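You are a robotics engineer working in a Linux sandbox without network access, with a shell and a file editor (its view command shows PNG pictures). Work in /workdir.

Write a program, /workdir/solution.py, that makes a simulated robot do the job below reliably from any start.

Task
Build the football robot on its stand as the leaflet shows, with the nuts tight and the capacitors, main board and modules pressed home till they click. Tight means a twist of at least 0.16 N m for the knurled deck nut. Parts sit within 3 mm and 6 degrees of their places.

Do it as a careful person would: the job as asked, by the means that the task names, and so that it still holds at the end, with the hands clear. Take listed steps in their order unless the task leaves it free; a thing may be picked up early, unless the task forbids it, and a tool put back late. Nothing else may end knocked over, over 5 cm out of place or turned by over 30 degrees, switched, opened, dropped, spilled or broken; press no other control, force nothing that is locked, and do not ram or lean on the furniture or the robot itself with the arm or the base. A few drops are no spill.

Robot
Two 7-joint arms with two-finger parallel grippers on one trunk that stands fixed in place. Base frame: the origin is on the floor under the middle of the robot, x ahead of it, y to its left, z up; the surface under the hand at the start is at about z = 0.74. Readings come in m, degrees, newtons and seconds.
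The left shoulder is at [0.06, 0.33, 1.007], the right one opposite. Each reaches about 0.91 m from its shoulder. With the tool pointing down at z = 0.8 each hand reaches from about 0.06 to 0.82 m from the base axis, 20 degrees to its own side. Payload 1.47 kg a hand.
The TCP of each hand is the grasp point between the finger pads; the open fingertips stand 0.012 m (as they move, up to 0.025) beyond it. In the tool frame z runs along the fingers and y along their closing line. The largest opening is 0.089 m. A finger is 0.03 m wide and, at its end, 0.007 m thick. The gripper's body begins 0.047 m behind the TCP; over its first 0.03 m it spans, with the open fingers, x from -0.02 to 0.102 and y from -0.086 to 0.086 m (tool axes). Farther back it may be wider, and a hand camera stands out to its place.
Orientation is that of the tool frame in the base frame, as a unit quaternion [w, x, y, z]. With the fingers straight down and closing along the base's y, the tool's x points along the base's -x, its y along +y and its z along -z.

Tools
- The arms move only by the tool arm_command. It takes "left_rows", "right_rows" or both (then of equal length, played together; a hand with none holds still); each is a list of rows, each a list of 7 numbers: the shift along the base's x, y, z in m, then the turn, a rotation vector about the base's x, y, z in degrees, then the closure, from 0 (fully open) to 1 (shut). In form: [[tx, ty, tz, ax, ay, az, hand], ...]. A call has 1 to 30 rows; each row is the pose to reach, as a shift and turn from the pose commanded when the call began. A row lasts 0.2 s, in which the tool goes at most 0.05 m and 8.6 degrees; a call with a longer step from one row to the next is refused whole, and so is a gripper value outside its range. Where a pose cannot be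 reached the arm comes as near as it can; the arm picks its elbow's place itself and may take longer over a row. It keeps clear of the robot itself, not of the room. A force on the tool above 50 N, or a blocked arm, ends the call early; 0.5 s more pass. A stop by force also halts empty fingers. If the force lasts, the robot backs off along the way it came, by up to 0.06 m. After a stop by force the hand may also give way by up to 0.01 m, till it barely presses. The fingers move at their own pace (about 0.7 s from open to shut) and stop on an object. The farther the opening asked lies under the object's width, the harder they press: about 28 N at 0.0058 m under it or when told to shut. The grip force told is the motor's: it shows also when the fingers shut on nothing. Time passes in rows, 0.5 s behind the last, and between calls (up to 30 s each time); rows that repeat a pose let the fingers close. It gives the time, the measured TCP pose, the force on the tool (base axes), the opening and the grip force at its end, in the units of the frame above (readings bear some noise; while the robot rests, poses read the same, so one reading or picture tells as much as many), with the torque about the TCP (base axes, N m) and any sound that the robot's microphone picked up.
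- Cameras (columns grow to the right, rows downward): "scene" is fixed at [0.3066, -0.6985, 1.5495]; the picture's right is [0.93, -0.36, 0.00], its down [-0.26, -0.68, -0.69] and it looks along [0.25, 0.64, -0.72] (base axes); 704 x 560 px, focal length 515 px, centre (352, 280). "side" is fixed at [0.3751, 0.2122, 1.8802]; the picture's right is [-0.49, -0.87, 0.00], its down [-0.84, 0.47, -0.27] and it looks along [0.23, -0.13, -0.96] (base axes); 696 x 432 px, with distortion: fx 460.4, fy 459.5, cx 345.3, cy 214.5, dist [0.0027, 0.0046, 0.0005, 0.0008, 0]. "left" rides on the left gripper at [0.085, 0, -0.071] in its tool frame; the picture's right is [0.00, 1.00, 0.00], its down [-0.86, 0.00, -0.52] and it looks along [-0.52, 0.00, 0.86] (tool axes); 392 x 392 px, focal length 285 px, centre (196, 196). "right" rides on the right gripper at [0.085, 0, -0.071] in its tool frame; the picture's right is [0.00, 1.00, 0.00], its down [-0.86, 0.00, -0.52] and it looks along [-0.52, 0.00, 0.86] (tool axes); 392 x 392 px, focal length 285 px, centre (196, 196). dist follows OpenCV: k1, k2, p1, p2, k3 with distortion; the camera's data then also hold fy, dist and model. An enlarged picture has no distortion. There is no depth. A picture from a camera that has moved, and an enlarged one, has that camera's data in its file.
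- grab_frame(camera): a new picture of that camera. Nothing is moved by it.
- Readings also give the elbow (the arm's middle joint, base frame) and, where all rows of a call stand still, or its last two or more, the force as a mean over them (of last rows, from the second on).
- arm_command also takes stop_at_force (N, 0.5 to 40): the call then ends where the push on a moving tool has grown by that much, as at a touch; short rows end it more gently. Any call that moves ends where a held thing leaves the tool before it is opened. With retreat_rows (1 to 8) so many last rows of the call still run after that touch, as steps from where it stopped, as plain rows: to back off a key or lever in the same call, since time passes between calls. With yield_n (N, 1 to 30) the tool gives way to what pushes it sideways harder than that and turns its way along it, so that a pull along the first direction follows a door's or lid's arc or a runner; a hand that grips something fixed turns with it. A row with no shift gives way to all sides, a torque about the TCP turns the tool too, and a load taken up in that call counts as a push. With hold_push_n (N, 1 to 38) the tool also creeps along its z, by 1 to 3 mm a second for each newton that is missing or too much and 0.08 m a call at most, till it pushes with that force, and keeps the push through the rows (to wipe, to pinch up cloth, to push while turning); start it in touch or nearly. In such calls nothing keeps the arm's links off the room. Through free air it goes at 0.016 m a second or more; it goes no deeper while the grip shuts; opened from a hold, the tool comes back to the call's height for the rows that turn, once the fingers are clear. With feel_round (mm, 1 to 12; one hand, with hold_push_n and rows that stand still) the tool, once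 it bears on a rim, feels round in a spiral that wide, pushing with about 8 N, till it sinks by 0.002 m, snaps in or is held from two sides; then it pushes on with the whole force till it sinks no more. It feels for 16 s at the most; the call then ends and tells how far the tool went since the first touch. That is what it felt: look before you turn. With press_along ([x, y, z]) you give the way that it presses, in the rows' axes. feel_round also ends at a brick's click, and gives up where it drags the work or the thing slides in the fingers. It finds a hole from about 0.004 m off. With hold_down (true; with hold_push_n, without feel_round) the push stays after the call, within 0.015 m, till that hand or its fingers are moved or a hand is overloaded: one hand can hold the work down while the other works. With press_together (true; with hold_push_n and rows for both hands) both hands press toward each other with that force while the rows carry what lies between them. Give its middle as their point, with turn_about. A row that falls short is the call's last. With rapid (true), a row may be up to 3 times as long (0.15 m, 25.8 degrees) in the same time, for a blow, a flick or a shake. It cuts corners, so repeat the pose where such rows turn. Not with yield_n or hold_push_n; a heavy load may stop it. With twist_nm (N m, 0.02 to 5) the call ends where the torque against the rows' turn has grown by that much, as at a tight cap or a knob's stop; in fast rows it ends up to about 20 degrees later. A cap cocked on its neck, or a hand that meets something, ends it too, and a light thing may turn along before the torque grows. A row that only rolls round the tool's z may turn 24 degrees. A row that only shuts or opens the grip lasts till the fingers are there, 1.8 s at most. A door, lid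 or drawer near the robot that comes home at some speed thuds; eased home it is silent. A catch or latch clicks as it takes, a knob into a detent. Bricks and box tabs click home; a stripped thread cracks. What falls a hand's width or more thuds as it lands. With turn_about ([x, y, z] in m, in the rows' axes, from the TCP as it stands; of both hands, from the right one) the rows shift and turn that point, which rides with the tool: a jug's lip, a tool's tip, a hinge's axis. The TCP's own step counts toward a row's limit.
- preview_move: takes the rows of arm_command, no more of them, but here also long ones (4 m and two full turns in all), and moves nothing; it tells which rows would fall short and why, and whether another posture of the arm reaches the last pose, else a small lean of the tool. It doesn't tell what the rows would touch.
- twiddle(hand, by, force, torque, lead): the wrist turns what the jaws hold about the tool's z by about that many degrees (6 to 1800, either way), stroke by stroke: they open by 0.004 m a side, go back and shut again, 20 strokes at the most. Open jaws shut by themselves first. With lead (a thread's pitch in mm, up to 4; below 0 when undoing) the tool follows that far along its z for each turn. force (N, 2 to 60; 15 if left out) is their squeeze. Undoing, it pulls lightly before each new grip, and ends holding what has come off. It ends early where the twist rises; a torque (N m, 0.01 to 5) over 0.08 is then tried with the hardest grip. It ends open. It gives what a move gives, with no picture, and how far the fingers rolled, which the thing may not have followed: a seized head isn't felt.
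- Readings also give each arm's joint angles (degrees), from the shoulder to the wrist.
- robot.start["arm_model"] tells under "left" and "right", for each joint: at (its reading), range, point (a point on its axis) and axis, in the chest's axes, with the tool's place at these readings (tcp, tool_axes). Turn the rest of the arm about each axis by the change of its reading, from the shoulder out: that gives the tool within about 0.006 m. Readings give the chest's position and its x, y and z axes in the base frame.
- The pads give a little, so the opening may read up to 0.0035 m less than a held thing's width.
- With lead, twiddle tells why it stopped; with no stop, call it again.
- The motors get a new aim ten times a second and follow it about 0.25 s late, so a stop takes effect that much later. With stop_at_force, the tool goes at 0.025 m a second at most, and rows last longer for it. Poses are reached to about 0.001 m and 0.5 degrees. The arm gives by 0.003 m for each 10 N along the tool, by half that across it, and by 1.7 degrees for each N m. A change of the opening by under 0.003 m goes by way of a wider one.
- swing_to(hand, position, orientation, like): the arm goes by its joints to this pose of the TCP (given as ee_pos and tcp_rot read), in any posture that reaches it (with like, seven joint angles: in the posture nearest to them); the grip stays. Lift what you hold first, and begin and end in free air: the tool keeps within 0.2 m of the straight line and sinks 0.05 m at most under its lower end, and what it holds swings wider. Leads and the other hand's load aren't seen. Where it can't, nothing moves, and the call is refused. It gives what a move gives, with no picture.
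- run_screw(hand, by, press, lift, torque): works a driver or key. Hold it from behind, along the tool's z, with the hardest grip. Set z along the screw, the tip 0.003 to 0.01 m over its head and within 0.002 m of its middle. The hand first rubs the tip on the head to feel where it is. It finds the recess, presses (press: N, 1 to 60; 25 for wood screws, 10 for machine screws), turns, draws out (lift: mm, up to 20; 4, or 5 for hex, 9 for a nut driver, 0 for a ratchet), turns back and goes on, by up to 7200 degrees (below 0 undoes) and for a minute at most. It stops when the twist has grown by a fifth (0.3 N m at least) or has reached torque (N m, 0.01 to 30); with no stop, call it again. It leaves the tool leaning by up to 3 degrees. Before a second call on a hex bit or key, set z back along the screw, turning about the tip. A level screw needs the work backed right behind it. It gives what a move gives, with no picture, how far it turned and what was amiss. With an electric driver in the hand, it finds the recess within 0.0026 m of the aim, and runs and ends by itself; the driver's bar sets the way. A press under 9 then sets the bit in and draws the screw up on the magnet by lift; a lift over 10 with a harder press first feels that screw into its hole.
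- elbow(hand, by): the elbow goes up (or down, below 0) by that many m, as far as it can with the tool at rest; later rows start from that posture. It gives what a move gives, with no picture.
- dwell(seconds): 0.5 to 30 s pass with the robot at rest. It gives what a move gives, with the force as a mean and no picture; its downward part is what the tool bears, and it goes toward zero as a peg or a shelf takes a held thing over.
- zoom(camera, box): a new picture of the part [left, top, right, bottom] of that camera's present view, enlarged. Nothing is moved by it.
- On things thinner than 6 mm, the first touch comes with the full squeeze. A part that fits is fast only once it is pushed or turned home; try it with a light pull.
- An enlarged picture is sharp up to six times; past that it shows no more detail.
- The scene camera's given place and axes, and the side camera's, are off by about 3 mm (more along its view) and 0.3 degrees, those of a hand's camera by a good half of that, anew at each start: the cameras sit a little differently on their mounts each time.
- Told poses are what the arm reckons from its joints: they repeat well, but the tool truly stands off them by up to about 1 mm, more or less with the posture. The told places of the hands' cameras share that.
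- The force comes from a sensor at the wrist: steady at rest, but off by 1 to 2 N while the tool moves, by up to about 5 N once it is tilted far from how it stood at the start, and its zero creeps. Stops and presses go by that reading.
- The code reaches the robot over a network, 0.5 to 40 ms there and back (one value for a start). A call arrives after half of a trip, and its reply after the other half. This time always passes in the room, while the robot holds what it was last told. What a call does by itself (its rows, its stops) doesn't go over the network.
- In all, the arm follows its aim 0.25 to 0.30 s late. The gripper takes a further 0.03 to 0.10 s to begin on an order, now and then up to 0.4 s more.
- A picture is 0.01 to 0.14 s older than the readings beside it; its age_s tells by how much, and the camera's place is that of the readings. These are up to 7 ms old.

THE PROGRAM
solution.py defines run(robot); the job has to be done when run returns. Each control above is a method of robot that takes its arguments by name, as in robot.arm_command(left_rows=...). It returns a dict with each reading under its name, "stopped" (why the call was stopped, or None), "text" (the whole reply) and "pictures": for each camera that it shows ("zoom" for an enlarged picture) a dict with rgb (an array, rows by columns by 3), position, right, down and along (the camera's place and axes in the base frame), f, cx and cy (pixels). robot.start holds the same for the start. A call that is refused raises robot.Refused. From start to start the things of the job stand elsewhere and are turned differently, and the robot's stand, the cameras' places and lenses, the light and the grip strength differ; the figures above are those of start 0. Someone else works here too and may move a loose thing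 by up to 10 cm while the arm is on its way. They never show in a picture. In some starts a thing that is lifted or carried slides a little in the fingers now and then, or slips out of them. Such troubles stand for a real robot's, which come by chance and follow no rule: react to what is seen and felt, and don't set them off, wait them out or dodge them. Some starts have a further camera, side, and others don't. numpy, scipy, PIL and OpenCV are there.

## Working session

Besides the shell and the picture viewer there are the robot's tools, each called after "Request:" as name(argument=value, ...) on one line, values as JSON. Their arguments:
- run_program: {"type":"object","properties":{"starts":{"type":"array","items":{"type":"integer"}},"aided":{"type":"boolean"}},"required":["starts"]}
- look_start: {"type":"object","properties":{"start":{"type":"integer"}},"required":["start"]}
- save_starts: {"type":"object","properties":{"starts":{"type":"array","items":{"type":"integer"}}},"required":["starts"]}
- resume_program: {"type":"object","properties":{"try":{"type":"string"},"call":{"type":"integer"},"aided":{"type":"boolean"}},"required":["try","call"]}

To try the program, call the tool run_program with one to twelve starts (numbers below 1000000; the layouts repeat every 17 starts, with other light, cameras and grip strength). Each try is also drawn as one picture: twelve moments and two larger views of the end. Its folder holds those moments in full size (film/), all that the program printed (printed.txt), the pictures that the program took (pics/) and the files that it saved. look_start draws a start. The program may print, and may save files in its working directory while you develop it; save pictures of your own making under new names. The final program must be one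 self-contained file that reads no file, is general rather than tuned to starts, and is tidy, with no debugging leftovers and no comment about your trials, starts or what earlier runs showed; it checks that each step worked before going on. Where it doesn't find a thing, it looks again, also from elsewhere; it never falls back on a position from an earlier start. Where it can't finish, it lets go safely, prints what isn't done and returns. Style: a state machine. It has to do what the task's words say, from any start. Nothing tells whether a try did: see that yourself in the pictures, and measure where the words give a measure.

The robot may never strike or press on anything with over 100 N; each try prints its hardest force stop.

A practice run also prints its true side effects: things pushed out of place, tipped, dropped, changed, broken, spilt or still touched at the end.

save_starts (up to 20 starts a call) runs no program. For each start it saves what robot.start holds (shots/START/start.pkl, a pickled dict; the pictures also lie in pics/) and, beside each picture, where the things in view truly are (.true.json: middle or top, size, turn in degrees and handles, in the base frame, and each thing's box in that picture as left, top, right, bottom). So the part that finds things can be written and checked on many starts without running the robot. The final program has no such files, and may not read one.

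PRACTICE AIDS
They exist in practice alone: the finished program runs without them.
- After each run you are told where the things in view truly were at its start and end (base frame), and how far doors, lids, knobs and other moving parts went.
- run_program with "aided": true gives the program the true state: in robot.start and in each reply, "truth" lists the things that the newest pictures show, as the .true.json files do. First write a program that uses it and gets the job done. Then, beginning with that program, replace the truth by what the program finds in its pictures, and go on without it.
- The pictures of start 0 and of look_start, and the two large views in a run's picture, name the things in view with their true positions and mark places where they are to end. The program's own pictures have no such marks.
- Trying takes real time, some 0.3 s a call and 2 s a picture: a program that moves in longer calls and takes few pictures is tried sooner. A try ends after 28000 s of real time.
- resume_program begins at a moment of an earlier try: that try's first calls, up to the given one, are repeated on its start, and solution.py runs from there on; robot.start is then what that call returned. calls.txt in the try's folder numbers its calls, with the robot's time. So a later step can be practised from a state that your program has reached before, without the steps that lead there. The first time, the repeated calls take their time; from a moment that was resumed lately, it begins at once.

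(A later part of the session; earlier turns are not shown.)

```bash
cd /workdir; cat src/60_job.py
```

```text
# ---------------------------------------------------------------- the job

State = enum.Enum("State", "CALIBRATE SURVEY CHOOSE INSPECT PLAN PICK STAGE ALIGN INSERT PRESS SCREW VERIFY REVIEW "
                           "RECOVER FINISH DONE")
PATIENCE = 20       # how often a state may come up for one step
TWISTS = (0.24,) * 15 + (0.2, 0.2, 0.18, 0.18, 0.17, 0.17)     # N m, stroke by stroke: a weak grip slips at the highest
NUT_RUN = 6.0       # how far a nut runs down its post
OVERVIEW = (46, 0, 346, 300)


def centred(held, grip):
    """The pose that a part takes in the tool frame as the fingers close on it."""
    meant = held @ grip.tool
    square = pose(meant[:3, 3] * [1, 0, 1]) @ swing(meant[:3, 1], Y) @ pose(rot=meant[:3, :3])
    return square @ inv(grip.tool)


class Job:
    """The state machine: each state is a method that returns the next state."""

    def __init__(self, robot):
        self.scene, self.hands = Scene(), [Hand(robot, "left"), Hand(robot, "right")]
        self.hand = self.hands[1]           # the one that has the table to itself
        self.thing = self.place = None      # the part in hand or next in turn, and where to look for it
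        self.way = self.held = None         # the plan for it, and its pose in the tool frame while it is held
        self.fast, self.turned = False, 0   # whether it has clicked home or been screwed tight, and how far it has been turned
        self.visits, self.shunned = collections.Counter(), []

    def run(self):
        state = State.CALIBRATE
        while state is not State.DONE:
            state = self.advance(state)

    def advance(self, state):
        self.visits[self.step, state] += 1
        if self.visits[self.step, state] > PATIENCE:
            state = State.FINISH
        try:
            return getattr(self, state.name.lower())()
        except Exception as trouble:
            print(f"{state.name.lower()}: {trouble}")
            self.log("trouble", trouble)
            return State.DONE if state is State.FINISH else State.RECOVER

    @property
    def steps(self):
        """The steps that are still to do."""
        return [step for step in STEPS if not any(thing.seated is step for thing in self.scene.things)]

    @property
    def step(self):
        return next(iter(self.steps), None)

    @property
    def chassis(self):
        return self.scene.all("chassis")[0]

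    def seat(self, step, near):
        """The pose that a step's part is to have: of those that fit, the nearest to a given one."""
        seat = self.scene.all(step.host)[0].pose @ step.seat
        return min((seat @ turn(Z, 360 * k / step.ways) for k in range(step.ways)), key=lambda T: apart(T, near)[1])

    def tries(self, state):
        return self.visits[self.step, state]

    # -- getting about

    def use(self, hand):
        """Give the table to this hand."""
        if hand is not self.hand:
            self.park()
        self.hand = hand
        if hand.tangle > 115:
            self.park()

    def park(self, tangle=80):
        """Take the hand out of the way, and there untangle an arm that is tangled more than that."""
        hand = self.hand
        for goal in (hand.rest, pose(np.r_[hand.pose[:2, 3], 1080], hand.pose[:3, :3])):
            if apart(hand.pose, hand.rest)[0] > 20:
                with contextlib.suppress(OutOfReach):
                    self.fly(goal)
        if hand.tangle > tangle or apart(hand.pose, hand.rest)[0] > 20:
            hand.swing_to_rest()

    def travel(self, goal):
        """Fly to a pose, by way of the resting place if the arm gets tangled."""
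        try:
            self.fly(goal)
        except OutOfReach:
            if self.hand.tangle < 115:
                raise
            self.park()
            self.fly(goal)

    def fly(self, goal):
        """Up, across and down to a pose, over all that stands on the table."""
        if self.held is not None:
            return self.carry(goal)
        hand, level = self.hand, self.scene.level()
        hand.go(*(hand.raised(T, lambda points: level) for T in [hand.pose, *hand.route([goal], 150, 40)]), goal)

    def carry(self, goal):
        """Fly with a part in hand: no higher than need be and away from the edges, so that a fall does little harm."""
        hand, scene = self.hand, self.scene
        skyline, load = scene.skyline(self.thing), apply(self.held, self.thing.kind.shape.cloud)
        way = [hand.pose, *hand.route([scene.inland(hand.pose), scene.inland(goal), goal], 36, 6.5)]
        way = [hand.raised(T, skyline, load) for T in way]
        needed = ndimage.maximum_filter1d([T[2, 3] for T in way], 3)
        arch = np.minimum(np.maximum.accumulate(needed), np.maximum.accumulate(needed[::-1])[::-1])
        hand.go(*(hand.raised(shift(z=z - T[2, 3]) @ T, skyline, load) for z, T in zip(arch, way)), goal)

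    def outlooks(self, hand, point, distance, count):
        """Poses from which the hand's camera sees a point from well different sides; they vary from look to look."""
        options, level, bodies, rng = [], self.scene.level() + 15, self.scene.bodies(), self.scene.rng
        tall = [thing.body for thing in self.scene.things if np.linalg.norm(thing.middle - point) > 0.6 * thing.kind.shape.radius]
        for yaw, pitch, lean in itertools.product(np.arange(rng.uniform(0, 20), 360, 20), (-24, -12, 6), (0, 15, 30, 45)):
            T = hand.leaned(viewing(point, yaw, pitch, distance), lean, point)
            eye = (T @ HAND_CAMERA)[:3, 3]
            slant, strain = angle(eye - point, Z), hand.strain(T)
            if strain < 0.9 and slant < 60 and lowest(fingers(89), T) > level:
                hidden = first_hit(tall, eye, unit(point - eye)[None])[0][0] < distance - 25
                cost = 0.4 * strain ** 2 + abs(slant - 36) / 40 + lean / 100 + hidden + rng.uniform(0, 0.15)
                options.append((cost, eye - point, T))
        chosen = []
        while options and len(chosen) < count:
            best = min(range(len(options)), key=lambda k: options[k][0]
                       - sum(min(angle(options[k][1], sight), 60) for _, sight, _ in chosen) / 30)
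            option = options.pop(best)
            if hand_gap(option[2], FULL_OPENING, bodies) > 20:
                chosen.append(option)
        return sorted((T for _, _, T in chosen), key=lambda T: hand.winding(T) * np.sign(-hand.winding(hand.pose)))

    def look_round(self, point, reach, distance, count, hand=None):
        """Pictures of what lies within reach of a point."""
        hand = hand or min(self.hands, key=lambda hand: np.linalg.norm(point - hand.shoulder) - 40 * (hand is self.hand))
        self.use(hand)
        hand.raise_elbow()
        if hand.opening < 20:
            hand.open_to(FULL_OPENING)
        pictures = []
        for T in self.outlooks(hand, point, distance, count):
            with contextlib.suppress(OutOfReach):
                self.travel(T)
            pictures.append(hand.close_up(point[None], reach))
        return pictures

    # -- finding things

    def calibrate(self):
        """Find how each hand's camera sits; where the fingers do not stand out, try before other backgrounds."""
        for hand in self.hands:
            hand.open_to(FULL_OPENING)
            for y in (330, 440, 220):
                if hand.calibrate():
                    break
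                self.use(hand)
                self.travel(tool_pose((480, y * hand.side, 1060), 90 * hand.side))
        return State.SURVEY

    def survey(self):
        """Sweep the table with each hand's camera, by another path each time."""
        pictures, sweep = [], sum(count for (_, state), count in self.visits.items() if state is State.SURVEY) - 1
        for hand in self.hands:
            self.use(hand)
            hand.open_to(FULL_OPENING)
            for k, y in enumerate((560, 455, 325, 195, 65)):
                x, lean = ((480, 10), (570, -1))[(k + sweep) % 2]
                eye = shift(x, (y - 20 * (sweep % 3)) * hand.side, 1185)
                camera = eye @ turn(Y, -lean) @ tool_pose((0, 0, 0), 90 * hand.side, 17)
                with contextlib.suppress(OutOfReach):
                    self.travel(camera @ shift(*-HAND_CAMERA[:3, 3]))
                pictures += [hand.picture((0, 0, 236, 236)), hand.picture((156, 0, 392, 236))]
            if hand is self.hands[0] and not self.scene.all("leaflet"):
                self.travel(tool_pose((540 - 15 * (sweep % 3), -10, 1120), 0, -30))
                pictures.append(hand.picture())
        self.scene.find_fixtures(pictures)
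        if not self.scene.all("chassis"):
            return State.SURVEY
        self.scene.take_in(pictures)
        if not self.loose():
            self.scene.take_in(pictures, fallen=KINDS[self.step.name])
        return State.REVIEW

    def loose(self):
        return [thing for thing in self.scene.all(self.step.name) if not thing.seated]

    def choose(self):
        self.way = None
        if not self.steps or not self.loose() and self.tries(State.SURVEY) >= 4:
            return State.FINISH
        if not self.loose():
            return State.INSPECT if self.tries(State.INSPECT) else State.SURVEY
        seat = self.seat(self.step, np.eye(4))[:3, 3]
        self.place = min((thing.middle for thing in self.loose()), key=lambda place: np.linalg.norm(place - seat) - 20 * place[2]
                         + 900 * sum(np.linalg.norm(T[:3, 3] - place) < 45 for hand, T in self.shunned if hand is None))
        return State.INSPECT

    def inspect(self):
        """Look closely at the part; where it is not there or does not lie as usual, look wider and for any way up."""
        kind, least = KINDS[self.step.name], LIKELY - 0.05 * (self.tries(State.INSPECT) - 1)
        for reach, distance in ((kind.shape.radius + 45, 270), (190, 400)):
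            pictures = self.look_round(self.place, reach, distance, 3)
            for fallen, doubt in ((None, SURE if self.shunned else LIKELY), (kind, 0)):
                self.scene.take_in(pictures, around(self.place, reach), fallen, doubt)
                near = [thing for thing in self.loose() if np.linalg.norm(thing.middle - self.place) < reach - 20]
                thing = min(near, key=lambda thing: np.linalg.norm(thing.middle - self.place), default=None)
                if thing and thing.merit > SURE and not self.scene.missing(kind):
                    break
            if thing and thing.merit > least:
                well_seen = distance < 300 and np.linalg.norm(thing.middle - self.place) < 30
                self.thing, self.place = thing, thing.middle
                return State.PLAN if well_seen else State.INSPECT
        return State.SURVEY if self.tries(State.SURVEY) < 4 else State.CHOOSE

    def planner(self):
        return Planner(self.scene, self.hands, self.thing, self.step, self.shunned)

    def on_post(self):
        """Whether the part in turn is a nut that already stands on its post, and so must not be pulled."""
        away = self.thing.middle - self.seat(self.step, np.eye(4))[:3, 3]
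        return self.step.finish == "screw" and np.hypot(*away[:2]) < 6 and away[2] > -5

    def plan(self):
        if self.on_post():
            level = self.seat(self.step, np.eye(4))[2, 3] + max(NUT_RUN - THREAD * self.turned / 360, 0)
            self.thing.pose = shift(*self.thing.middle[:2], level)
        elif self.thing.kind.shape.round:
            self.thing.pose = self.thing.pose @ turn(Z, heading(self.thing.pose[2, :2]))
        self.way = self.planner().plan()
        if self.way is None:
            self.shunned.append((None, pose(self.place)))
            return State.CHOOSE
        return State.PICK

    # -- handling

    def pick(self):
        hand, grip, thing = self.way.hand, self.way.grip, self.thing
        shape, others = thing.kind.shape, self.scene.bodies(thing)
        self.use(hand)
        hand.open_to(self.way.opening)
        self.travel(thing.pose @ grip.tool @ shift(z=-HOVER))
        picture = hand.close_up(apply(thing.pose, shape.corners))
        thing.pose, borne = refine(shape, thing.pose, [picture], (0.8, 0.8, 0.3, 0.3, 0.3, 0.1 if shape.round else 1), others)
        self.log("hover", borne, thing, picture)
        if borne < (0.4 if self.tries(State.PICK) < 5 else 0.25) * thing.borne:
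            return State.INSPECT
        tool = thing.pose @ grip.tool
        if not hand.feel_to(tool @ shift(z=-8), tool, force=7):
            raise Trouble(f"the fingers met something on their way to the {thing.kind.name}")
        hand.settle(tool)
        hand.open_to(0)
        self.log("grip", hand.opening, grip.width, hand.force)
        if not -3 < hand.opening - grip.width < 2:
            raise Trouble(f"the fingers closed to {hand.opening:.0f} mm on the {thing.kind.name}")
        self.held = centred(inv(hand.pose) @ thing.pose, grip)
        if self.way.final and self.on_post():
            return State.SCREW
        self.lift(LIFT)
        self.check_hold(0.8)
        return State.ALIGN if self.way.final else State.STAGE

    def lift(self, height):
        """Lift the held part straight up; if it is stuck, leave it."""
        start = self.hand.pose
        on_robot = np.linalg.norm((start - self.chassis.pose)[:2, 3]) < 100
        force, stride = (min(5 + self.tries(State.RECOVER), 9), 2) if on_robot else (14, 5)
        if not self.hand.feel_to(shift(z=height) @ start, force=force, stride=stride) and self.holds():
            self.hand.feel_to(start, force=18, stride=stride)
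            self.let_go(6)
            raise Trouble(f"the {self.thing.kind.name} does not come up")

    def holds(self):
        return self.held is not None and self.hand.opening > max(self.way.grip.width - 9, 5)

    def check_hold(self, depth=0.4):
        """See that the part is still in the fingers, and how it sits there; its depth may be off by that much."""
        hand, thing, shape = self.hand, self.thing, self.thing.kind.shape
        if not self.holds():
            raise Trouble(f"the {thing.kind.name} has slipped out")
        picture = hand.close_up(apply(hand.pose @ self.held, shape.corners), 10)
        tool = hand.tool_in(picture)

        def fit(held, slope, slide, *sigma):
            """The fit from a pose that has slid so far along the pads, at that slope to the fingers."""
            pivot = tool @ shift(z=tip_depth(hand.opening) - 6) @ turn(Y, slope)
            start = pose(slide * pivot[:3, 2]) @ tool @ held
            return refine(shape, start, [picture], (*sigma, 0.1 if shape.round else 0.5), self.scene.bodies(thing), pivot)

        T, borne = fit(self.held, 0, 0, 0.7, 0.4, depth, 0.4, 1.5)
        then, now = (heading(-S[2, [2, 0]]) for S in (thing.pose @ inv(self.held), tool))
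        slopes = np.linspace(then, now, 1 + round(abs(now - then) / 30))
        slid, borne_slid = max((fit(self.held, slope, slide, 1 + abs(slide) / 12, 0.4, 2.5, 0.5, 5)
                                for slide in (-4, 0, 5, 10, 15) for slope in slopes), key=lambda fit: fit[1])
        self.log("held", borne, offset(inv(tool) @ T, self.held), borne_slid, offset(inv(tool) @ slid, self.held), hand.opening, (picture, shape, T))
        if borne_slid > 1.12 * borne + 0.03:
            T, borne = fit(inv(tool) @ slid, 0, 0, 0.7, 0.4, 0.7, 0.4, 1.5)
            self.log("SLID", borne, (picture, shape, T))
        self.held, thing.pose = inv(tool) @ T, T
        if borne < 0.17:
            raise Trouble(f"the {thing.kind.name} does not sit in the fingers as it should")
        return picture

    def let_go(self, extra):
        hand = self.hand
        self.thing.pose, self.held = hand.pose @ self.held, None
        self.place = self.thing.middle
        hand.open_to(hand.opening + extra)
        hand.go(hand.pose @ shift(z=-HOVER), pace=0.4)

    def stage(self):
        """Put the part down on the table, to grip it anew."""
        hand, goal = self.hand, self.way.goal
        self.travel(shift(z=28) @ goal @ inv(self.held))
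        with contextlib.suppress(Trouble):
            self.check_hold()
        for force in (4, 6):
            if self.holds() and self.height() > 2.5:
                hand.feel_to(shift(z=-8) @ goal @ inv(self.held), force=force, stride=2)
                self.log("staged", hand.force, self.height())
        self.let_go(10)
        return State.INSPECT

    def refit(self, thing, pictures, width):
        """The level pose of the chassis or of a fitted part, as these pictures show it."""
        shape = CHASSIS if thing is self.chassis else thing.kind.shape
        lean, spin = (1.0, 1.5) if thing.kind.name == "deck" else (0.1, 0.8)
        sigma = width, width, 0.35, lean, lean, spin * width
        T, borne = refine(shape, thing.pose, pictures, sigma, self.scene.bodies(thing))
        self.log(thing.kind.name, borne, offset(T, thing.pose), (pictures[-1], shape, T))
        return levelled(T, thing.pose[2, 3]) if borne > 0.25 else thing.pose

    def track(self, pictures, width):
        """Follow the robot that is being built as it shifts on its stand."""
        topmost = next((deck for deck in self.scene.all("deck") if deck.seated), self.chassis)
        move = self.refit(topmost, pictures, width) @ inv(topmost.pose)
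        for thing in self.scene.things:
            if thing.seated or thing is self.chassis:
                thing.pose = move @ thing.pose
        for board in self.scene.all("board"):
            if board.seated:
                board.pose = self.refit(board, pictures, 0.4)

    def align(self):
        """Bring the part over its seat, and see the two together."""
        hand, step = self.hand, self.step
        self.travel(shift(z=step.rise) @ self.way.goal @ inv(self.held))
        self.check_hold()
        home = self.way.goal @ inv(self.held)
        if max(apart(home, self.way.goal @ self.way.grip.tool)) > 3:
            if hand.strain(home) > 1 or hand_gap(home, hand.opening + 5, self.scene.bodies(self.thing)) < 0.3:
                raise Trouble(f"the {step.name} has slid too far to be fitted")
        if step.rise > step.entry + 20:
            hand.go(shift(z=step.rise) @ home, pace=0.4)
        if not hand.feel_to(shift(z=step.entry + 8) @ home, force=8):
            raise Trouble(f"the {step.name} met something above its seat")
        self.track([self.check_hold(), hand.picture(OVERVIEW)], 1.0)
        self.way.goal = self.seat(step, self.way.goal)
        return State.INSERT

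    def height(self):
        """How high the held part is over the place where it is to be let go."""
        return (self.hand.pose @ self.held)[2, 3] - self.way.goal[2, 3]

    def insert(self):
        def entered():
            return self.height() < (4 if step.finish == "rest" else step.entry - 2) or step.finish == "click" and hand.clicked

        hand, step, home = self.hand, self.step, self.way.goal @ inv(self.held)
        hand.settle(shift(z=step.entry + 4) @ home)
        hand.heard.clear()
        self.log("over", self.height(), offset(hand.pose, home))
        hand.feel_to(shift(z=-3) @ home, force=5, stride=1.5)
        self.log("down", self.height(), offset(hand.pose, home), hand.force, bool(hand.stopped), hand.heard, hand.elbow.round())
        for _ in range(1 + (step.entry > 20)):
            if self.holds() and not entered():
                hand.play([hand.pose] * 3, hold_push_n=12, feel_round=3, press_along=[0, 0, -1])
                self.log("felt", self.height(), offset(hand.pose, home), hand.force, hand.text)
        if not self.holds() or not entered():
            raise Trouble(f"the {step.name} does not go in")
        self.fast, self.turned = False, 0
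        if step.finish == "rest":
            self.let_go(5)
        return {"rest": State.VERIFY, "click": State.PRESS, "screw": State.SCREW}[step.finish]

    def press(self):
        """Press the part home: as it is held, or else with the shut fingertips."""
        hand, shape = self.hand, self.thing.kind.shape
        if self.held is not None:
            if not hand.clicked:
                hand.feel_to(shift(z=-18) @ hand.pose, force=15, stride=1.5)
            self.log("pressed", self.height(), hand.force, hand.stopped, hand.heard)
            self.let_go(5)
        if not hand.clicked:
            top = self.way.goal @ pose(shape.corners[:, 2].max() * Z, self.way.grip.tool[:3, :3]) @ shift(z=-tip_depth(0))
            hand.open_to(0)
            self.travel(shift(z=self.step.entry + 8) @ top)
            hand.feel_to(shift(z=-25) @ top, force=32, stride=1.5)
            self.log("tips", offset(hand.pose, top), hand.force, hand.stopped, hand.heard)
            hand.go(shift(z=HOVER) @ top, pace=0.4)
            hand.open_to(self.way.opening)
        self.fast = hand.clicked
        return State.VERIFY

    def screw(self):
        """Run the nut down till it is tight; where it binds too soon or does not take, bring it off again."""
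        hand, grip = self.hand, self.way.grip
        tool = levelled(hand.pose @ self.held, self.way.goal[2, 3] + self.height()) @ grip.tool
        self.thing.pose, self.held, self.place = self.way.goal, None, self.way.goal[:3, 3]
        hand.open_to(grip.width + 8)
        hand.settle(tool)
        for twist in TWISTS:
            degrees = hand.stroke(tool, grip.width + 8, twist)
            self.turned += degrees
            tool[:2, 3] = (tool[:2, 3] + hand.pose[:2, 3]) / 2
            tool[2, 3] = max(tool[2, 3] - THREAD * degrees / 360, (self.way.goal @ grip.tool)[2, 3])
            self.log("stroke", twist, self.turned, offset(hand.pose, tool)[:3], hand.force, hand.torque[2], hand.opening)
            if abs(hand.opening - grip.width) > 3:
                raise Trouble("the nut is not on its post")
            if hand.stopped:
                break
        self.fast = bool(hand.stopped) and self.turned > 1400
        if hand.stopped and not self.fast:
            hand.unscrew()
        if not self.fast and hand.feel_to(shift(z=8) @ hand.pose, force=4, stride=1):
            self.held = inv(grip.tool)
            raise Trouble("the nut does not run down")
        hand.open_to(grip.width + 8)
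        hand.go(hand.pose @ shift(z=-HOVER), pace=0.4)
        return State.VERIFY

    # -- checking

    def sits(self, thing, step, pictures, width):
        """Whether these pictures show a part in its seat."""
        shape, seat = thing.kind.shape, self.seat(step, thing.pose)
        sigma = width, width, width, 2 * width, 2 * width, 0.1 if shape.round else 2 * width
        T, thing.borne = refine(shape, seat, pictures, sigma, self.scene.bodies(thing))
        distance, degrees = apart(T, seat)
        self.log("sits", thing.kind.name, thing.borne, offset(T, seat), (pictures[-1], shape, T))
        good = thing.borne > 0.24 and distance < 3 and degrees < 5.5
        thing.pose = levelled(T, seat[2, 3]) if good else T
        return good

    def look_over(self, count, hand=None):
        """Pictures of the robot from all round, and its pose by them."""
        pictures = self.look_round(self.chassis.pose[:3, 3] + 40 * Z, 105, 290, count, hand)
        self.track(pictures, 1.5)
        return pictures

    def verify(self):
        """See that the part is in its seat: from where the hand is, or in doubt from all round."""
        step, thing = self.step, self.thing
        thing.pose = self.way.goal
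        if step.finish == "screw" or not self.sits(thing, step, [self.hand.picture(OVERVIEW)], 1.0):
            thing.pose = self.way.goal
            if not self.sits(thing, step, self.look_over(3, self.hand), 1.5):
                if not self.fast and step.finish != "screw":
                    print(f"verify: the {step.name} is not in its seat")
                    self.place = thing.middle
                    return State.PLAN if thing.borne > 0.4 else State.INSPECT
                thing.pose = self.seat(step, thing.pose)
        if step.finish == "click" and not self.fast and self.tries(State.PRESS) < 3:
            self.way.goal = thing.pose
            return State.PRESS
        if step.finish != "rest" and not self.fast:
            print(f"perhaps not done: {step}")
        thing.seated, self.shunned, self.way, self.turned = step, [], None, 0
        return State.REVIEW if self.step is None or self.step.name == "deck" else State.CHOOSE

    def review(self):
        """Look the robot over: a part that has left its seat has to be fitted again."""
        covered = any(deck.seated for deck in self.scene.all("deck"))
        parts = [thing for thing in self.scene.things if thing.seated and thing.seated.finish == "rest"
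                 and (not covered or thing.kind.name == "battery")]
        for _ in range(2):
            pictures = self.look_over(3)
            parts = [thing for thing in parts if not self.sits(thing, thing.seated, pictures, 1.5)]
            if not parts:
                break
        for thing in parts:
            print(f"review: the {thing.kind.name} has left its seat")
            thing.seated = None
        return State.CHOOSE

    # -- setbacks and the end

    def recover(self):
        """Get the hand free, and choose where to go on."""
        hand, way = self.hand, self.way
        hand.open_to(0 if self.held is not None else hand.opening + 8 * (hand.closure > 0.99))
        if way:
            self.shunned.append((way.hand, (self.thing.pose if self.held is None else way.goal) @ way.grip.tool))
        if self.holds():
            self.lift(max(self.step.rise - self.height(), 3) if way.final else 20)
            if way.final and self.tries(State.ALIGN) % 3:
                return State.ALIGN
            self.way = self.planner().put_down(hand, Grip(inv(self.held), way.grip.width))
            if self.way and self.tries(State.RECOVER) < PATIENCE - 2:
                return State.STAGE
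            self.way = way
            return State.FINISH
        if self.held is not None:
            self.place = np.r_[apply(hand.pose @ self.held, self.thing.kind.shape.middle)[:2], TABLE + 20]
            self.held = None
            self.scene.things.remove(self.thing)
        if lowest(fingers(round(hand.opening)), hand.pose) < self.scene.level():
            with contextlib.suppress(OutOfReach):
                hand.go(hand.pose @ shift(z=-45), pace=0.4)
        if self.tries(State.RECOVER) % 3 == 0:
            self.park(0)
        self.way = None
        return State.SURVEY if not self.scene.all("chassis") else State.INSPECT if way else State.CHOOSE

    def finish(self):
        """Let go of what is still held, take the hands away, and tell what is not done."""
        for step in self.steps:
            print(f"not done: {step}")
        if self.holds():
            self.hand.feel_to(shift(z=-200) @ self.hand.pose, force=4)
            self.let_go(10)
        self.park()
        return State.DONE

    def log(self, *what):
        pass


def run(robot):
    Job(robot).run()
```

```bash
cd /workdir; cat src/35_finding.py; cat dev/data.py; cat dev/final.py; cat dev/mk.py
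```

```text
# ---------------------------------------------------------------- finding the things on the table

@dataclasses.dataclass(frozen=True, eq=False)
class Kind:
    """What a kind of thing looks like and how it may lie."""
    name: str
    shape: Shape
    count: int = 1
    sides: int = 1          # how many of SIDES_UP it may rest on
    wobble: float = 0.0     # degrees that it may lean beyond that
    twins: tuple = ()       # moves about its middle that leave it looking much the same
    jolts: int = 0          # how often its fit is tried anew from poses round about
    yaws: tuple = (0, 360)
    loose: bool = True
    level: float = TABLE    # the height of a fixed thing's origin
    pegs: float = 0.0       # how far thin pegs may stand over its shape


HALF_TURN = (turn(Z, 180),)
WHEEL_TURNS = tuple(shift(z=-3.4) @ turn(X, k * 360 / 21) @ shift(z=3.4) for k in (-5, -4, 4, 5))
FACING_US = (-115, -65)
KINDS = {kind.name: kind for kind in (
    Kind("chassis", CHASSIS_ON_STAND, yaws=FACING_US, loose=False, level=TABLE + CHASSIS_TOP),
    Kind("leaflet", LEAFLET, twins=(shift(82), shift(-82)), jolts=5, yaws=FACING_US, loose=False),
    Kind("rail", RAIL, jolts=2, loose=False),
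    Kind("rack", RACK, twins=HALF_TURN, jolts=2, loose=False, pegs=58),
    Kind("board", BOARD, sides=3, twins=HALF_TURN),
    Kind("dribbler", DRIBBLER, sides=6),
    Kind("solenoid", SOLENOID, sides=4, twins=HALF_TURN),
    Kind("deck", DECK),
    Kind("sleeve", SLEEVE, 3, sides=2),
    Kind("gyro", GYRO, sides=6),
    Kind("radio", RADIO, sides=6, twins=(turn(Z, 90),)),
    Kind("battery", BATTERY, sides=6, twins=HALF_TURN),
    Kind("drive", DRIVE, 4, sides=6, wobble=15, twins=WHEEL_TURNS),
    Kind("capacitor", CAPACITOR, 2, sides=3),
    Kind("nut", NUT, 3, sides=3))}
SURE, LIKELY, DOUBTFUL = 1.36, 1.2, 0.95


@dataclasses.dataclass(eq=False)
class Thing:
    kind: Kind
    pose: np.ndarray
    borne: float = 0.0      # the share of its edges that pictures bore out
    merit: float = 0.0      # that, and how well its colours matched
    seated: object = None   # the step of the leaflet that it has been fitted for

    @property
    def body(self):
        return self.kind.shape, self.pose

    @property
    def middle(self):
        return apply(self.pose, self.kind.shape.middle)


def gap(shape, T, others, sparse=1):
    """About the least distance between a placed shape and the others; below zero where they overlap."""
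    least = 50.0
    for other, S in others:
        between = inv(T) @ S
        if np.linalg.norm(apply(between, other.middle) - shape.middle) < shape.radius + other.radius + least:
            points = apply(between, other.cloud[::sparse])
            points = points[((points > shape.corners.min(0) - least) & (points < shape.corners.max(0) + least)).all(1)]
            least = min(least, shape.distance(points).min(initial=least))
    return least


def around(point, reach):
    return point[0] - reach, point[0] + reach, point[1] - reach, point[1] + reach


def within(point, area, margin=15):
    return area[0] - margin < point[0] < area[1] + margin and area[2] - margin < point[1] < area[3] + margin


def overlap(area, other):
    return [pick(a, b) for pick, a, b in zip((max, min, max, min), area, other)]


class Scene:
    """What is known of the things on the table."""

    def __init__(self):
        self.things, self.rng = [], np.random.default_rng(0)

    def all(self, name):
        return [thing for thing in self.things if thing.kind.name == name]

    def bodies(self, but=None):
        return [thing.body for thing in self.things if thing is not but]

    def missing(self, kind):
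        return kind.count - len(self.all(kind.name))

    @property
    def table(self):
        """The table's top as x0, x1, y0, y1; the stand is screwed to its middle."""
        x, y = self.all("chassis")[0].pose[:2, 3]
        return x - 240, x + 400, y - 645, y + 645

    def level(self, but=None):
        """A height over all that stands on the table, the leaflet aside."""
        tops = [apply(thing.pose, thing.kind.shape.corners)[:, 2].max() for thing in self.things
                if thing is not but and thing.kind.name != "leaflet"]
        return max(tops + [TABLE + 110])

    def skyline(self, but):
        """A function for the height of what stands near some points; things not found for sure may stand anywhere."""
        def cells(points):
            return tuple(np.clip(points[:, :2] / 10 + (0, 90), 0, 180).astype(int).T)

        unsure = [kind for kind in KINDS.values() if self.missing(kind)]
        unsure += [thing.kind for thing in self.things if thing.merit < LIKELY and not thing.seated and thing is not but]
        heights = np.full((181, 181), TABLE + max([27] + [kind.shape.corners[:, 2].max() + kind.pegs for kind in unsure]))
        for thing in self.things:
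            if thing is not but:
                points = apply(thing.pose, thing.kind.shape.cloud)
                np.maximum.at(heights, cells(points), points[:, 2] + thing.kind.pegs)
        heights = np.minimum(ndimage.maximum_filter(heights, 9), self.level(but))
        return lambda points: heights[cells(points)]

    def inland(self, T):
        """The nearest pose that is well away from the table's edges."""
        x0, x1, y0, y1 = self.table
        return pose(np.clip(T[:3, 3], (x0 + 100, y0 + 100, TABLE), (x1, y1 - 100, np.inf)), T[:3, :3])

    def ground(self, point):
        """The height of what is known to lie under a point."""
        firm = [thing.body for thing in self.things if thing.seated or not thing.kind.loose]
        far, _, _ = first_hit(firm, point + 15 * Z, -Z[None])
        return max(point[2] + 15 - far[0], TABLE)

    def fit(self, kind, poses, evidence, width):
        """The best fit to the edges in the pictures, from poses that may be off by about that width."""
        lean, rise = (1 + kind.wobble / 2, width / (2 if kind.wobble else 5)) if kind.loose else (0.1, 0.3)
        sigma, middle = (width, width, rise, lean, lean, 5), pose(kind.shape.middle)

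        def best(starts):
            fits = [Thing(kind, *refine(kind.shape, T, evidence.pictures, sigma, self.bodies())) for T in starts]
            return max((self.rated(thing, evidence) for thing in fits), key=lambda thing: thing.merit)

        thing = best(poses)
        jolts = self.rng.normal(size=(kind.jolts, 4, 6)) * (kind.shape.radius / 9, 8, 0, 0, 0, 3)
        for moves in filter(None, [kind.twins] + [[nudge(np.eye(4), jolt) for jolt in batch] for batch in jolts]):
            thing = max(thing, best([thing.pose @ middle @ move @ inv(middle) for move in moves]), key=lambda thing: thing.merit)
        thing.pose = thing.pose if kind.loose else levelled(thing.pose, kind.level)
        return thing

    @staticmethod
    def rated(thing, evidence):
        usual = thing.pose[2, 2] > 0.9 or thing.kind.wobble > 0
        thing.merit = thing.borne + evidence.likeness(*thing.body) + 0.1 * usual
        return thing

    def candidates(self, kind, evidence, area, spare=0, heights=None):
        """The best fit of a kind of thing at each of the likeliest places within an area."""
        shape, count, found = kind.shape, self.missing(kind) + spare, []
        width = np.clip(shape.radius / 4, 6, 50)
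        if heights is None:
            heights = TABLE + max(shape.middle[2], 10) * np.array([0.6, 1, 1.4]) if kind.loose else kind.level + shape.middle[2:]

        def search(place, rounds):
            ground = self.ground(place)
            return evidence.search(kind, place, width, TABLE if kind.wobble and ground < TABLE + 15 else ground, self.rng, rounds)

        places = evidence.peaks(shape, area, heights, 10 + 2 * count)
        rough = [max((likeness for _, likeness in search(place, 1)), default=0) for place in places]
        searches = [search(places[k], 6) for k in np.argsort(rough)[::-1][:count + 4] if rough[k]]
        for guesses in sorted(filter(None, searches), key=lambda guesses: -guesses[0][1]):
            best = guesses[0][1]
            if best < 0.55 or sum(thing.merit > best + 0.5 for thing in found) >= count:
                break
            poses = [T for T, likeness in guesses if likeness > 0.8 * best][:6 if kind.wobble else 2]
            poses += [T for T, _ in guesses[len(poses):] if T[2, 2] > 0.9 and kind.sides > 1][:1]
            fit = self.fit(kind, poses, evidence, min(width / 3, 8))
            if within(fit.middle, area) and (not kind.loose or within(fit.middle, self.table, 4)):
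                found = [thing for thing in found if not self.same(thing, fit) or thing.merit > fit.merit]
                found += [fit] * (not any(self.same(thing, fit) for thing in found))
        return found

    @staticmethod
    def same(one, other):
        return np.linalg.norm(one.middle - other.middle) < 0.6 * min(one.kind.shape.radius, other.kind.shape.radius)

    def collides(self, one, other):
        if not self.same(one, other):
            return gap(*one.body, [other.body], 3) < -6
        return one.kind is other.kind or min(gap(*one.body, [other.body]), gap(*other.body, [one.body])) < -1.5

    def accept(self, pool, least, evidence):
        """Take on the candidates of at least that merit which are still wanted and lie in no other thing."""
        for thing in sorted(pool, key=lambda thing: -thing.merit):
            if thing.merit >= least and self.missing(thing.kind) and not any(self.collides(thing, t) for t in self.things):
                if self.rated(thing, evidence).merit >= least:
                    self.things.append(thing)
                    evidence.account_for([thing.body])

    def restore(self, doubted, least, evidence):
        """Take back the doubted things of at least that merit, unless better ones have been found in their stead."""
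        for thing in sorted(doubted, key=lambda thing: -thing.merit):
            if thing.merit >= least and self.missing(thing.kind) and not any(self.same(thing, t) for t in self.all(thing.kind.name)):
                self.things.append(thing)
                evidence.account_for([thing.body])

    def find_fixtures(self, pictures):
        """Look for the fixed things that are missing or were not seen well."""
        self.things = [thing for thing in self.things if thing.kind.loose or thing.merit > SURE or thing.kind.name == "chassis"]
        evidence = Evidence(pictures, self.bodies())

        def find(names, area):
            pool = []
            for least in (SURE, LIKELY, DOUBTFUL):
                kinds = [KINDS[name] for name in names if not self.all(name)]
                pool += [thing for kind in kinds for thing in self.candidates(kind, evidence, area, len(names) - 1)]
                self.accept(pool, least, evidence)

        find(["chassis"], (400, 800, -300, 300))
        if self.all("chassis"):
            near, far, _, _ = self.table
            evidence.keep_to((near, 3000, -1000, 1000))
            find(["leaflet"], (near + 400, far + 80, -300, 300))
            evidence.keep_to(self.table)
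            find(["rack", "rail"], self.table)

    def tumbled(self, kind, evidence, area, poses):
        """Candidates for a thing that may have come to lie any way up, also on the robot that is being built."""
        on_stand = within(self.all("chassis")[0].middle, area, 110)
        heights = np.arange(TABLE + 8, TABLE + kind.shape.radius + 105 * on_stand, np.clip(kind.shape.radius / 2, 8, 16))
        level = self.candidates(kind, evidence, area, 1, heights)
        any_way = dataclasses.replace(kind, sides=6, wobble=22)
        leaning = self.candidates(any_way, evidence, area, 1, heights) + [self.fit(any_way, [T], evidence, 2.5) for T in poses]
        leaning = [self.rated(Thing(kind, thing.pose, thing.borne), evidence) for thing in leaning]
        return level + [thing for thing in leaning
                        if not any(self.same(thing, other) and other.merit > thing.merit - 0.06 for other in level)]

    def take_in(self, pictures, area=None, fallen=None, doubt=0.0):
        """Check the loose things that these pictures show, and look within an area for the missing or the fallen kind.

        A thing elsewhere whose merit is below the doubt gives way to a better one of its kind.
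        """
        area = overlap(area or self.table, self.table)
        loose = [thing for thing in self.things if thing.kind.loose and not thing.seated]
        shown = [thing for thing in loose if sum(p.shows_whole(*thing.body) for p in pictures) >= min(2, len(pictures))]
        doubted = [thing for thing in loose if thing.merit < doubt and thing not in shown]
        self.things = [thing for thing in self.things if thing not in shown + doubted]
        evidence = Evidence(pictures, self.bodies(), wary=not fallen)
        evidence.keep_to(self.table)
        pool = [self.fit(thing.kind, [thing.pose], evidence, 2.5) for thing in shown]
        self.accept([thing for thing in pool if not thing.kind.wobble and thing.kind is not fallen], SURE, evidence)
        if fallen and self.missing(fallen):
            pool += self.tumbled(fallen, evidence, area, [thing.pose for thing in shown if thing.kind is fallen])
        searched = {}
        for least in (SURE, LIKELY, DOUBTFUL):
            self.restore(doubted, least, evidence)
            for kind in () if fallen else KINDS.values():
                if kind.loose and self.missing(kind) and searched.get(kind) != len(self.things):
                    searched[kind] = len(self.things)
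                    pool += self.candidates(kind, evidence, area)
                    self.accept(pool, SURE, evidence)
            self.accept(pool, least, evidence)
import os; os.environ['OMP_NUM_THREADS']=os.environ['OPENBLAS_NUM_THREADS']='1'
import sys,glob,json,pickle,os,time; sys.path.insert(0,'/workdir/dev')
from mont import mont
for f in sorted(glob.glob('/workdir/src/[0-6]*.py')): exec(compile(open(f).read(),f,'exec'))
src=open('/workdir/dev/measure.py').read(); exec(src[src.index('def draw'):src.index('def bundle')])
def load(f):
    d=json.load(open(f[:-4]+'.json')); R=Rotation.from_matrix(np.array([d['right'],d['down'],d['along']]).T).as_matrix()
    p=Picture(cv2.imread(f)[...,::-1].copy(),d['f'],(d['cx'],d['cy']),pose(1000*np.array(d['position']),R)); p.name=f; return p
np.set_printoptions(precision=2,suppress=True,linewidth=170)
SH={'drive unit':DRIVE,'kicker solenoid':SOLENOID,'dribbler head':DRIBBLER,'spacer sleeve':SLEEVE,'deck plate':DECK,'battery pack':BATTERY,'kicker capacitor':CAPACITOR,'knurled deck nut':NUT,'main board':BOARD}
def true_pose(t):
    sh=SH[t['name']]; R=turn(Z,t['yaw'])
    if t['name']=='drive unit' and t['tilt']>90: R=turn(Z,t['yaw']+180)@turn(Y,-t['tilt'])
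    elif t['name']=='drive unit': R=R@turn(Y,-t['tilt'])
    return shift(*np.array(t['centre'])*1000)@R@shift(*-sh.middle)
TN={'drive unit':'drive','kicker solenoid':'solenoid','dribbler head':'dribbler','spacer sleeve':'sleeve','deck plate':'deck','battery pack':'battery','kicker capacitor':'capacitor','knurled deck nut':'nut','main board':'board'}
def survey9(run):
    pics=[load(f) for f in [f for f in sorted(glob.glob(f'/workdir/runs/{run}/pics/*.png')) if '/000_' not in f][:17]]
    for p in pics: p.tool=p.pose@inv(HAND_CAMERA); p.blockers=[(fingers(89),p.tool)]
    return pics
def compare(scene,truth):
    out=[]
    for name,kind in KINDS.items():
        line=''
        for th in scene.all(name):
            T=th.pose; sh=kind.shape; c=th.middle; tt=[t_ for t_ in truth if TN.get(t_['name'])==name]; e=f'{c.round(0)} {heading(T[:3,0]):.0f}' if th.merit<1.2 else ''
            tilt=angle(T[:3,2],Z)
            if tt:
                t_=min(tt,key=lambda t_:np.linalg.norm(np.array(t_['centre'])*1000-c)); d=np.linalg.norm(c-np.array(t_['centre'])*1000)
                dy=0 if sh.round or tilt>30 else (heading(T[:3,0])-t_['yaw']+180)%360-180
                if name=='dribbler': dy=(dy+90)%180-90
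                e=f"" if d<7 and abs(tilt-t_['tilt'])<9 and abs(dy)<9 else f"BAD {c.round(0)} d {d:.0f} tilt {tilt:.0f}/{t_['tilt']} dy {dy:.0f}"
            line+=f' {th.merit:.2f}'+(f' {e},' if e else '')
        out.append(name+(' MISSING' if scene.missing(kind) else '')+line)
    return ' '.join(out)
def run_dir(run): return sorted(glob.glob(f'/workdir/runs/{run}*'),key=len)[0]
def state(run,n,kind='*'): return pickle.load(open(glob.glob(f'{run_dir(run)}/state_{n:04d}_{kind}.pkl')[0],'rb'))
def scene_of(d):
    sc=Scene(); sc.things=[Thing(KINDS[n],T,b,m,STEPS[k-1] if k else None) for n,T,b,m,k in d['things']]; return sc
@functools.lru_cache(None)
def cams_of(run): return pickle.load(open(run_dir(run)+'/cams.pkl','rb'))
def pic(run,n,d=None):
    c=cams_of(run)[n]; cam=c['camera'] if 'camera' in c else c['told']@d['mounts'][c['hand']=='right']
    p=Picture(cv2.imread(f'{run_dir(run)}/p_{n:04d}.jpg')[...,::-1].copy(),c['f'],c['centre']+.5,cam,[(fingers(round(c['opening'])),c['tool']),(PALM_FRONT,c['tool'])])
    p.tool,p.truth,p.n=c['tool'],c['truth'],n; return p
def pics(run,a,b,d=None): return [pic(run,n,d) for n in sorted(cams_of(run)) if a<n<=b]

def job_of(run,n,kind='*'):
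    d=state(run,n,kind)
    class R: start=d['start']
    job=Job(R); job.scene=sc=scene_of(d); job.thing=None if d['thing'] is None else sc.things[d['thing']]
    for h,m,c in zip(job.hands,d.get('cameras') or [HAND_CAMERA@m for m in d['mounts']],d['closure']): h.camera=m; h.closure=c; h.read(d["last"]); h.aim=h.pose
    job.hand=job.hands[d['hand']]; job.held=d['held']; vars(job).update(d['extra'])
    job.shunned=[(None if h is None else job.hands[h],T) for h,T in d.get('shunned',[])]
    if d['way']: a,g,o,goal,fin=d['way']; job.way=Plan(job.hands[a],Grip(*g),o,goal,fin)
    return job,d
"""solution.py = src/*.py without the log hooks"""
import glob,re
s='\n\n\n'.join(open(f).read().strip('\n') for f in sorted(glob.glob('/workdir/src/*.py')))+'\n'
s=s.replace('''
    def log(self, *what):
        pass
''','')
s=re.sub(r'(?m)^ *self\.log\(.*\n','',s)
s=re.sub(r'(?m)^.*# LOG\n','',s)
assert 'self.log' not in s and '.force' not in s and '.torque' not in s
compile(s,'solution.py','exec')
open('/workdir/solution.py','w').write(s)
print(s.count('\n'),'lines',len(s),'bytes')
"""usage: mk.py [RUN CALL] [-s 'stop expr'] [-x extra.py] -> solution.py with the dev harness"""
import sys,glob,subprocess,argparse
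a=argparse.ArgumentParser(); a.add_argument('run',nargs='?'); a.add_argument('call',nargs='?',type=int); a.add_argument('-s'); a.add_argument('-x'); a.add_argument('-t'); a=a.parse_args()
x=''
if a.run:
    fs=sorted(glob.glob(f'/workdir/runs/{a.run}*/**/state_{a.call:04d}_{a.t or "*"}.pkl',recursive=True),key=lambda f:__import__('os').path.getmtime(f)); print(fs[0])
    x+=f'RESUME={open(fs[0],"rb").read()!r}\n'
if a.s: x+=f'def stop(job,state):\n    return {a.s}\n'
if a.x: x+=open(a.x).read()
open('/tmp/x.py','w').write(x+'\n')
subprocess.run(['bash','/workdir/dev/build.sh','/tmp/x.py','dev/x_dev.py'])
```

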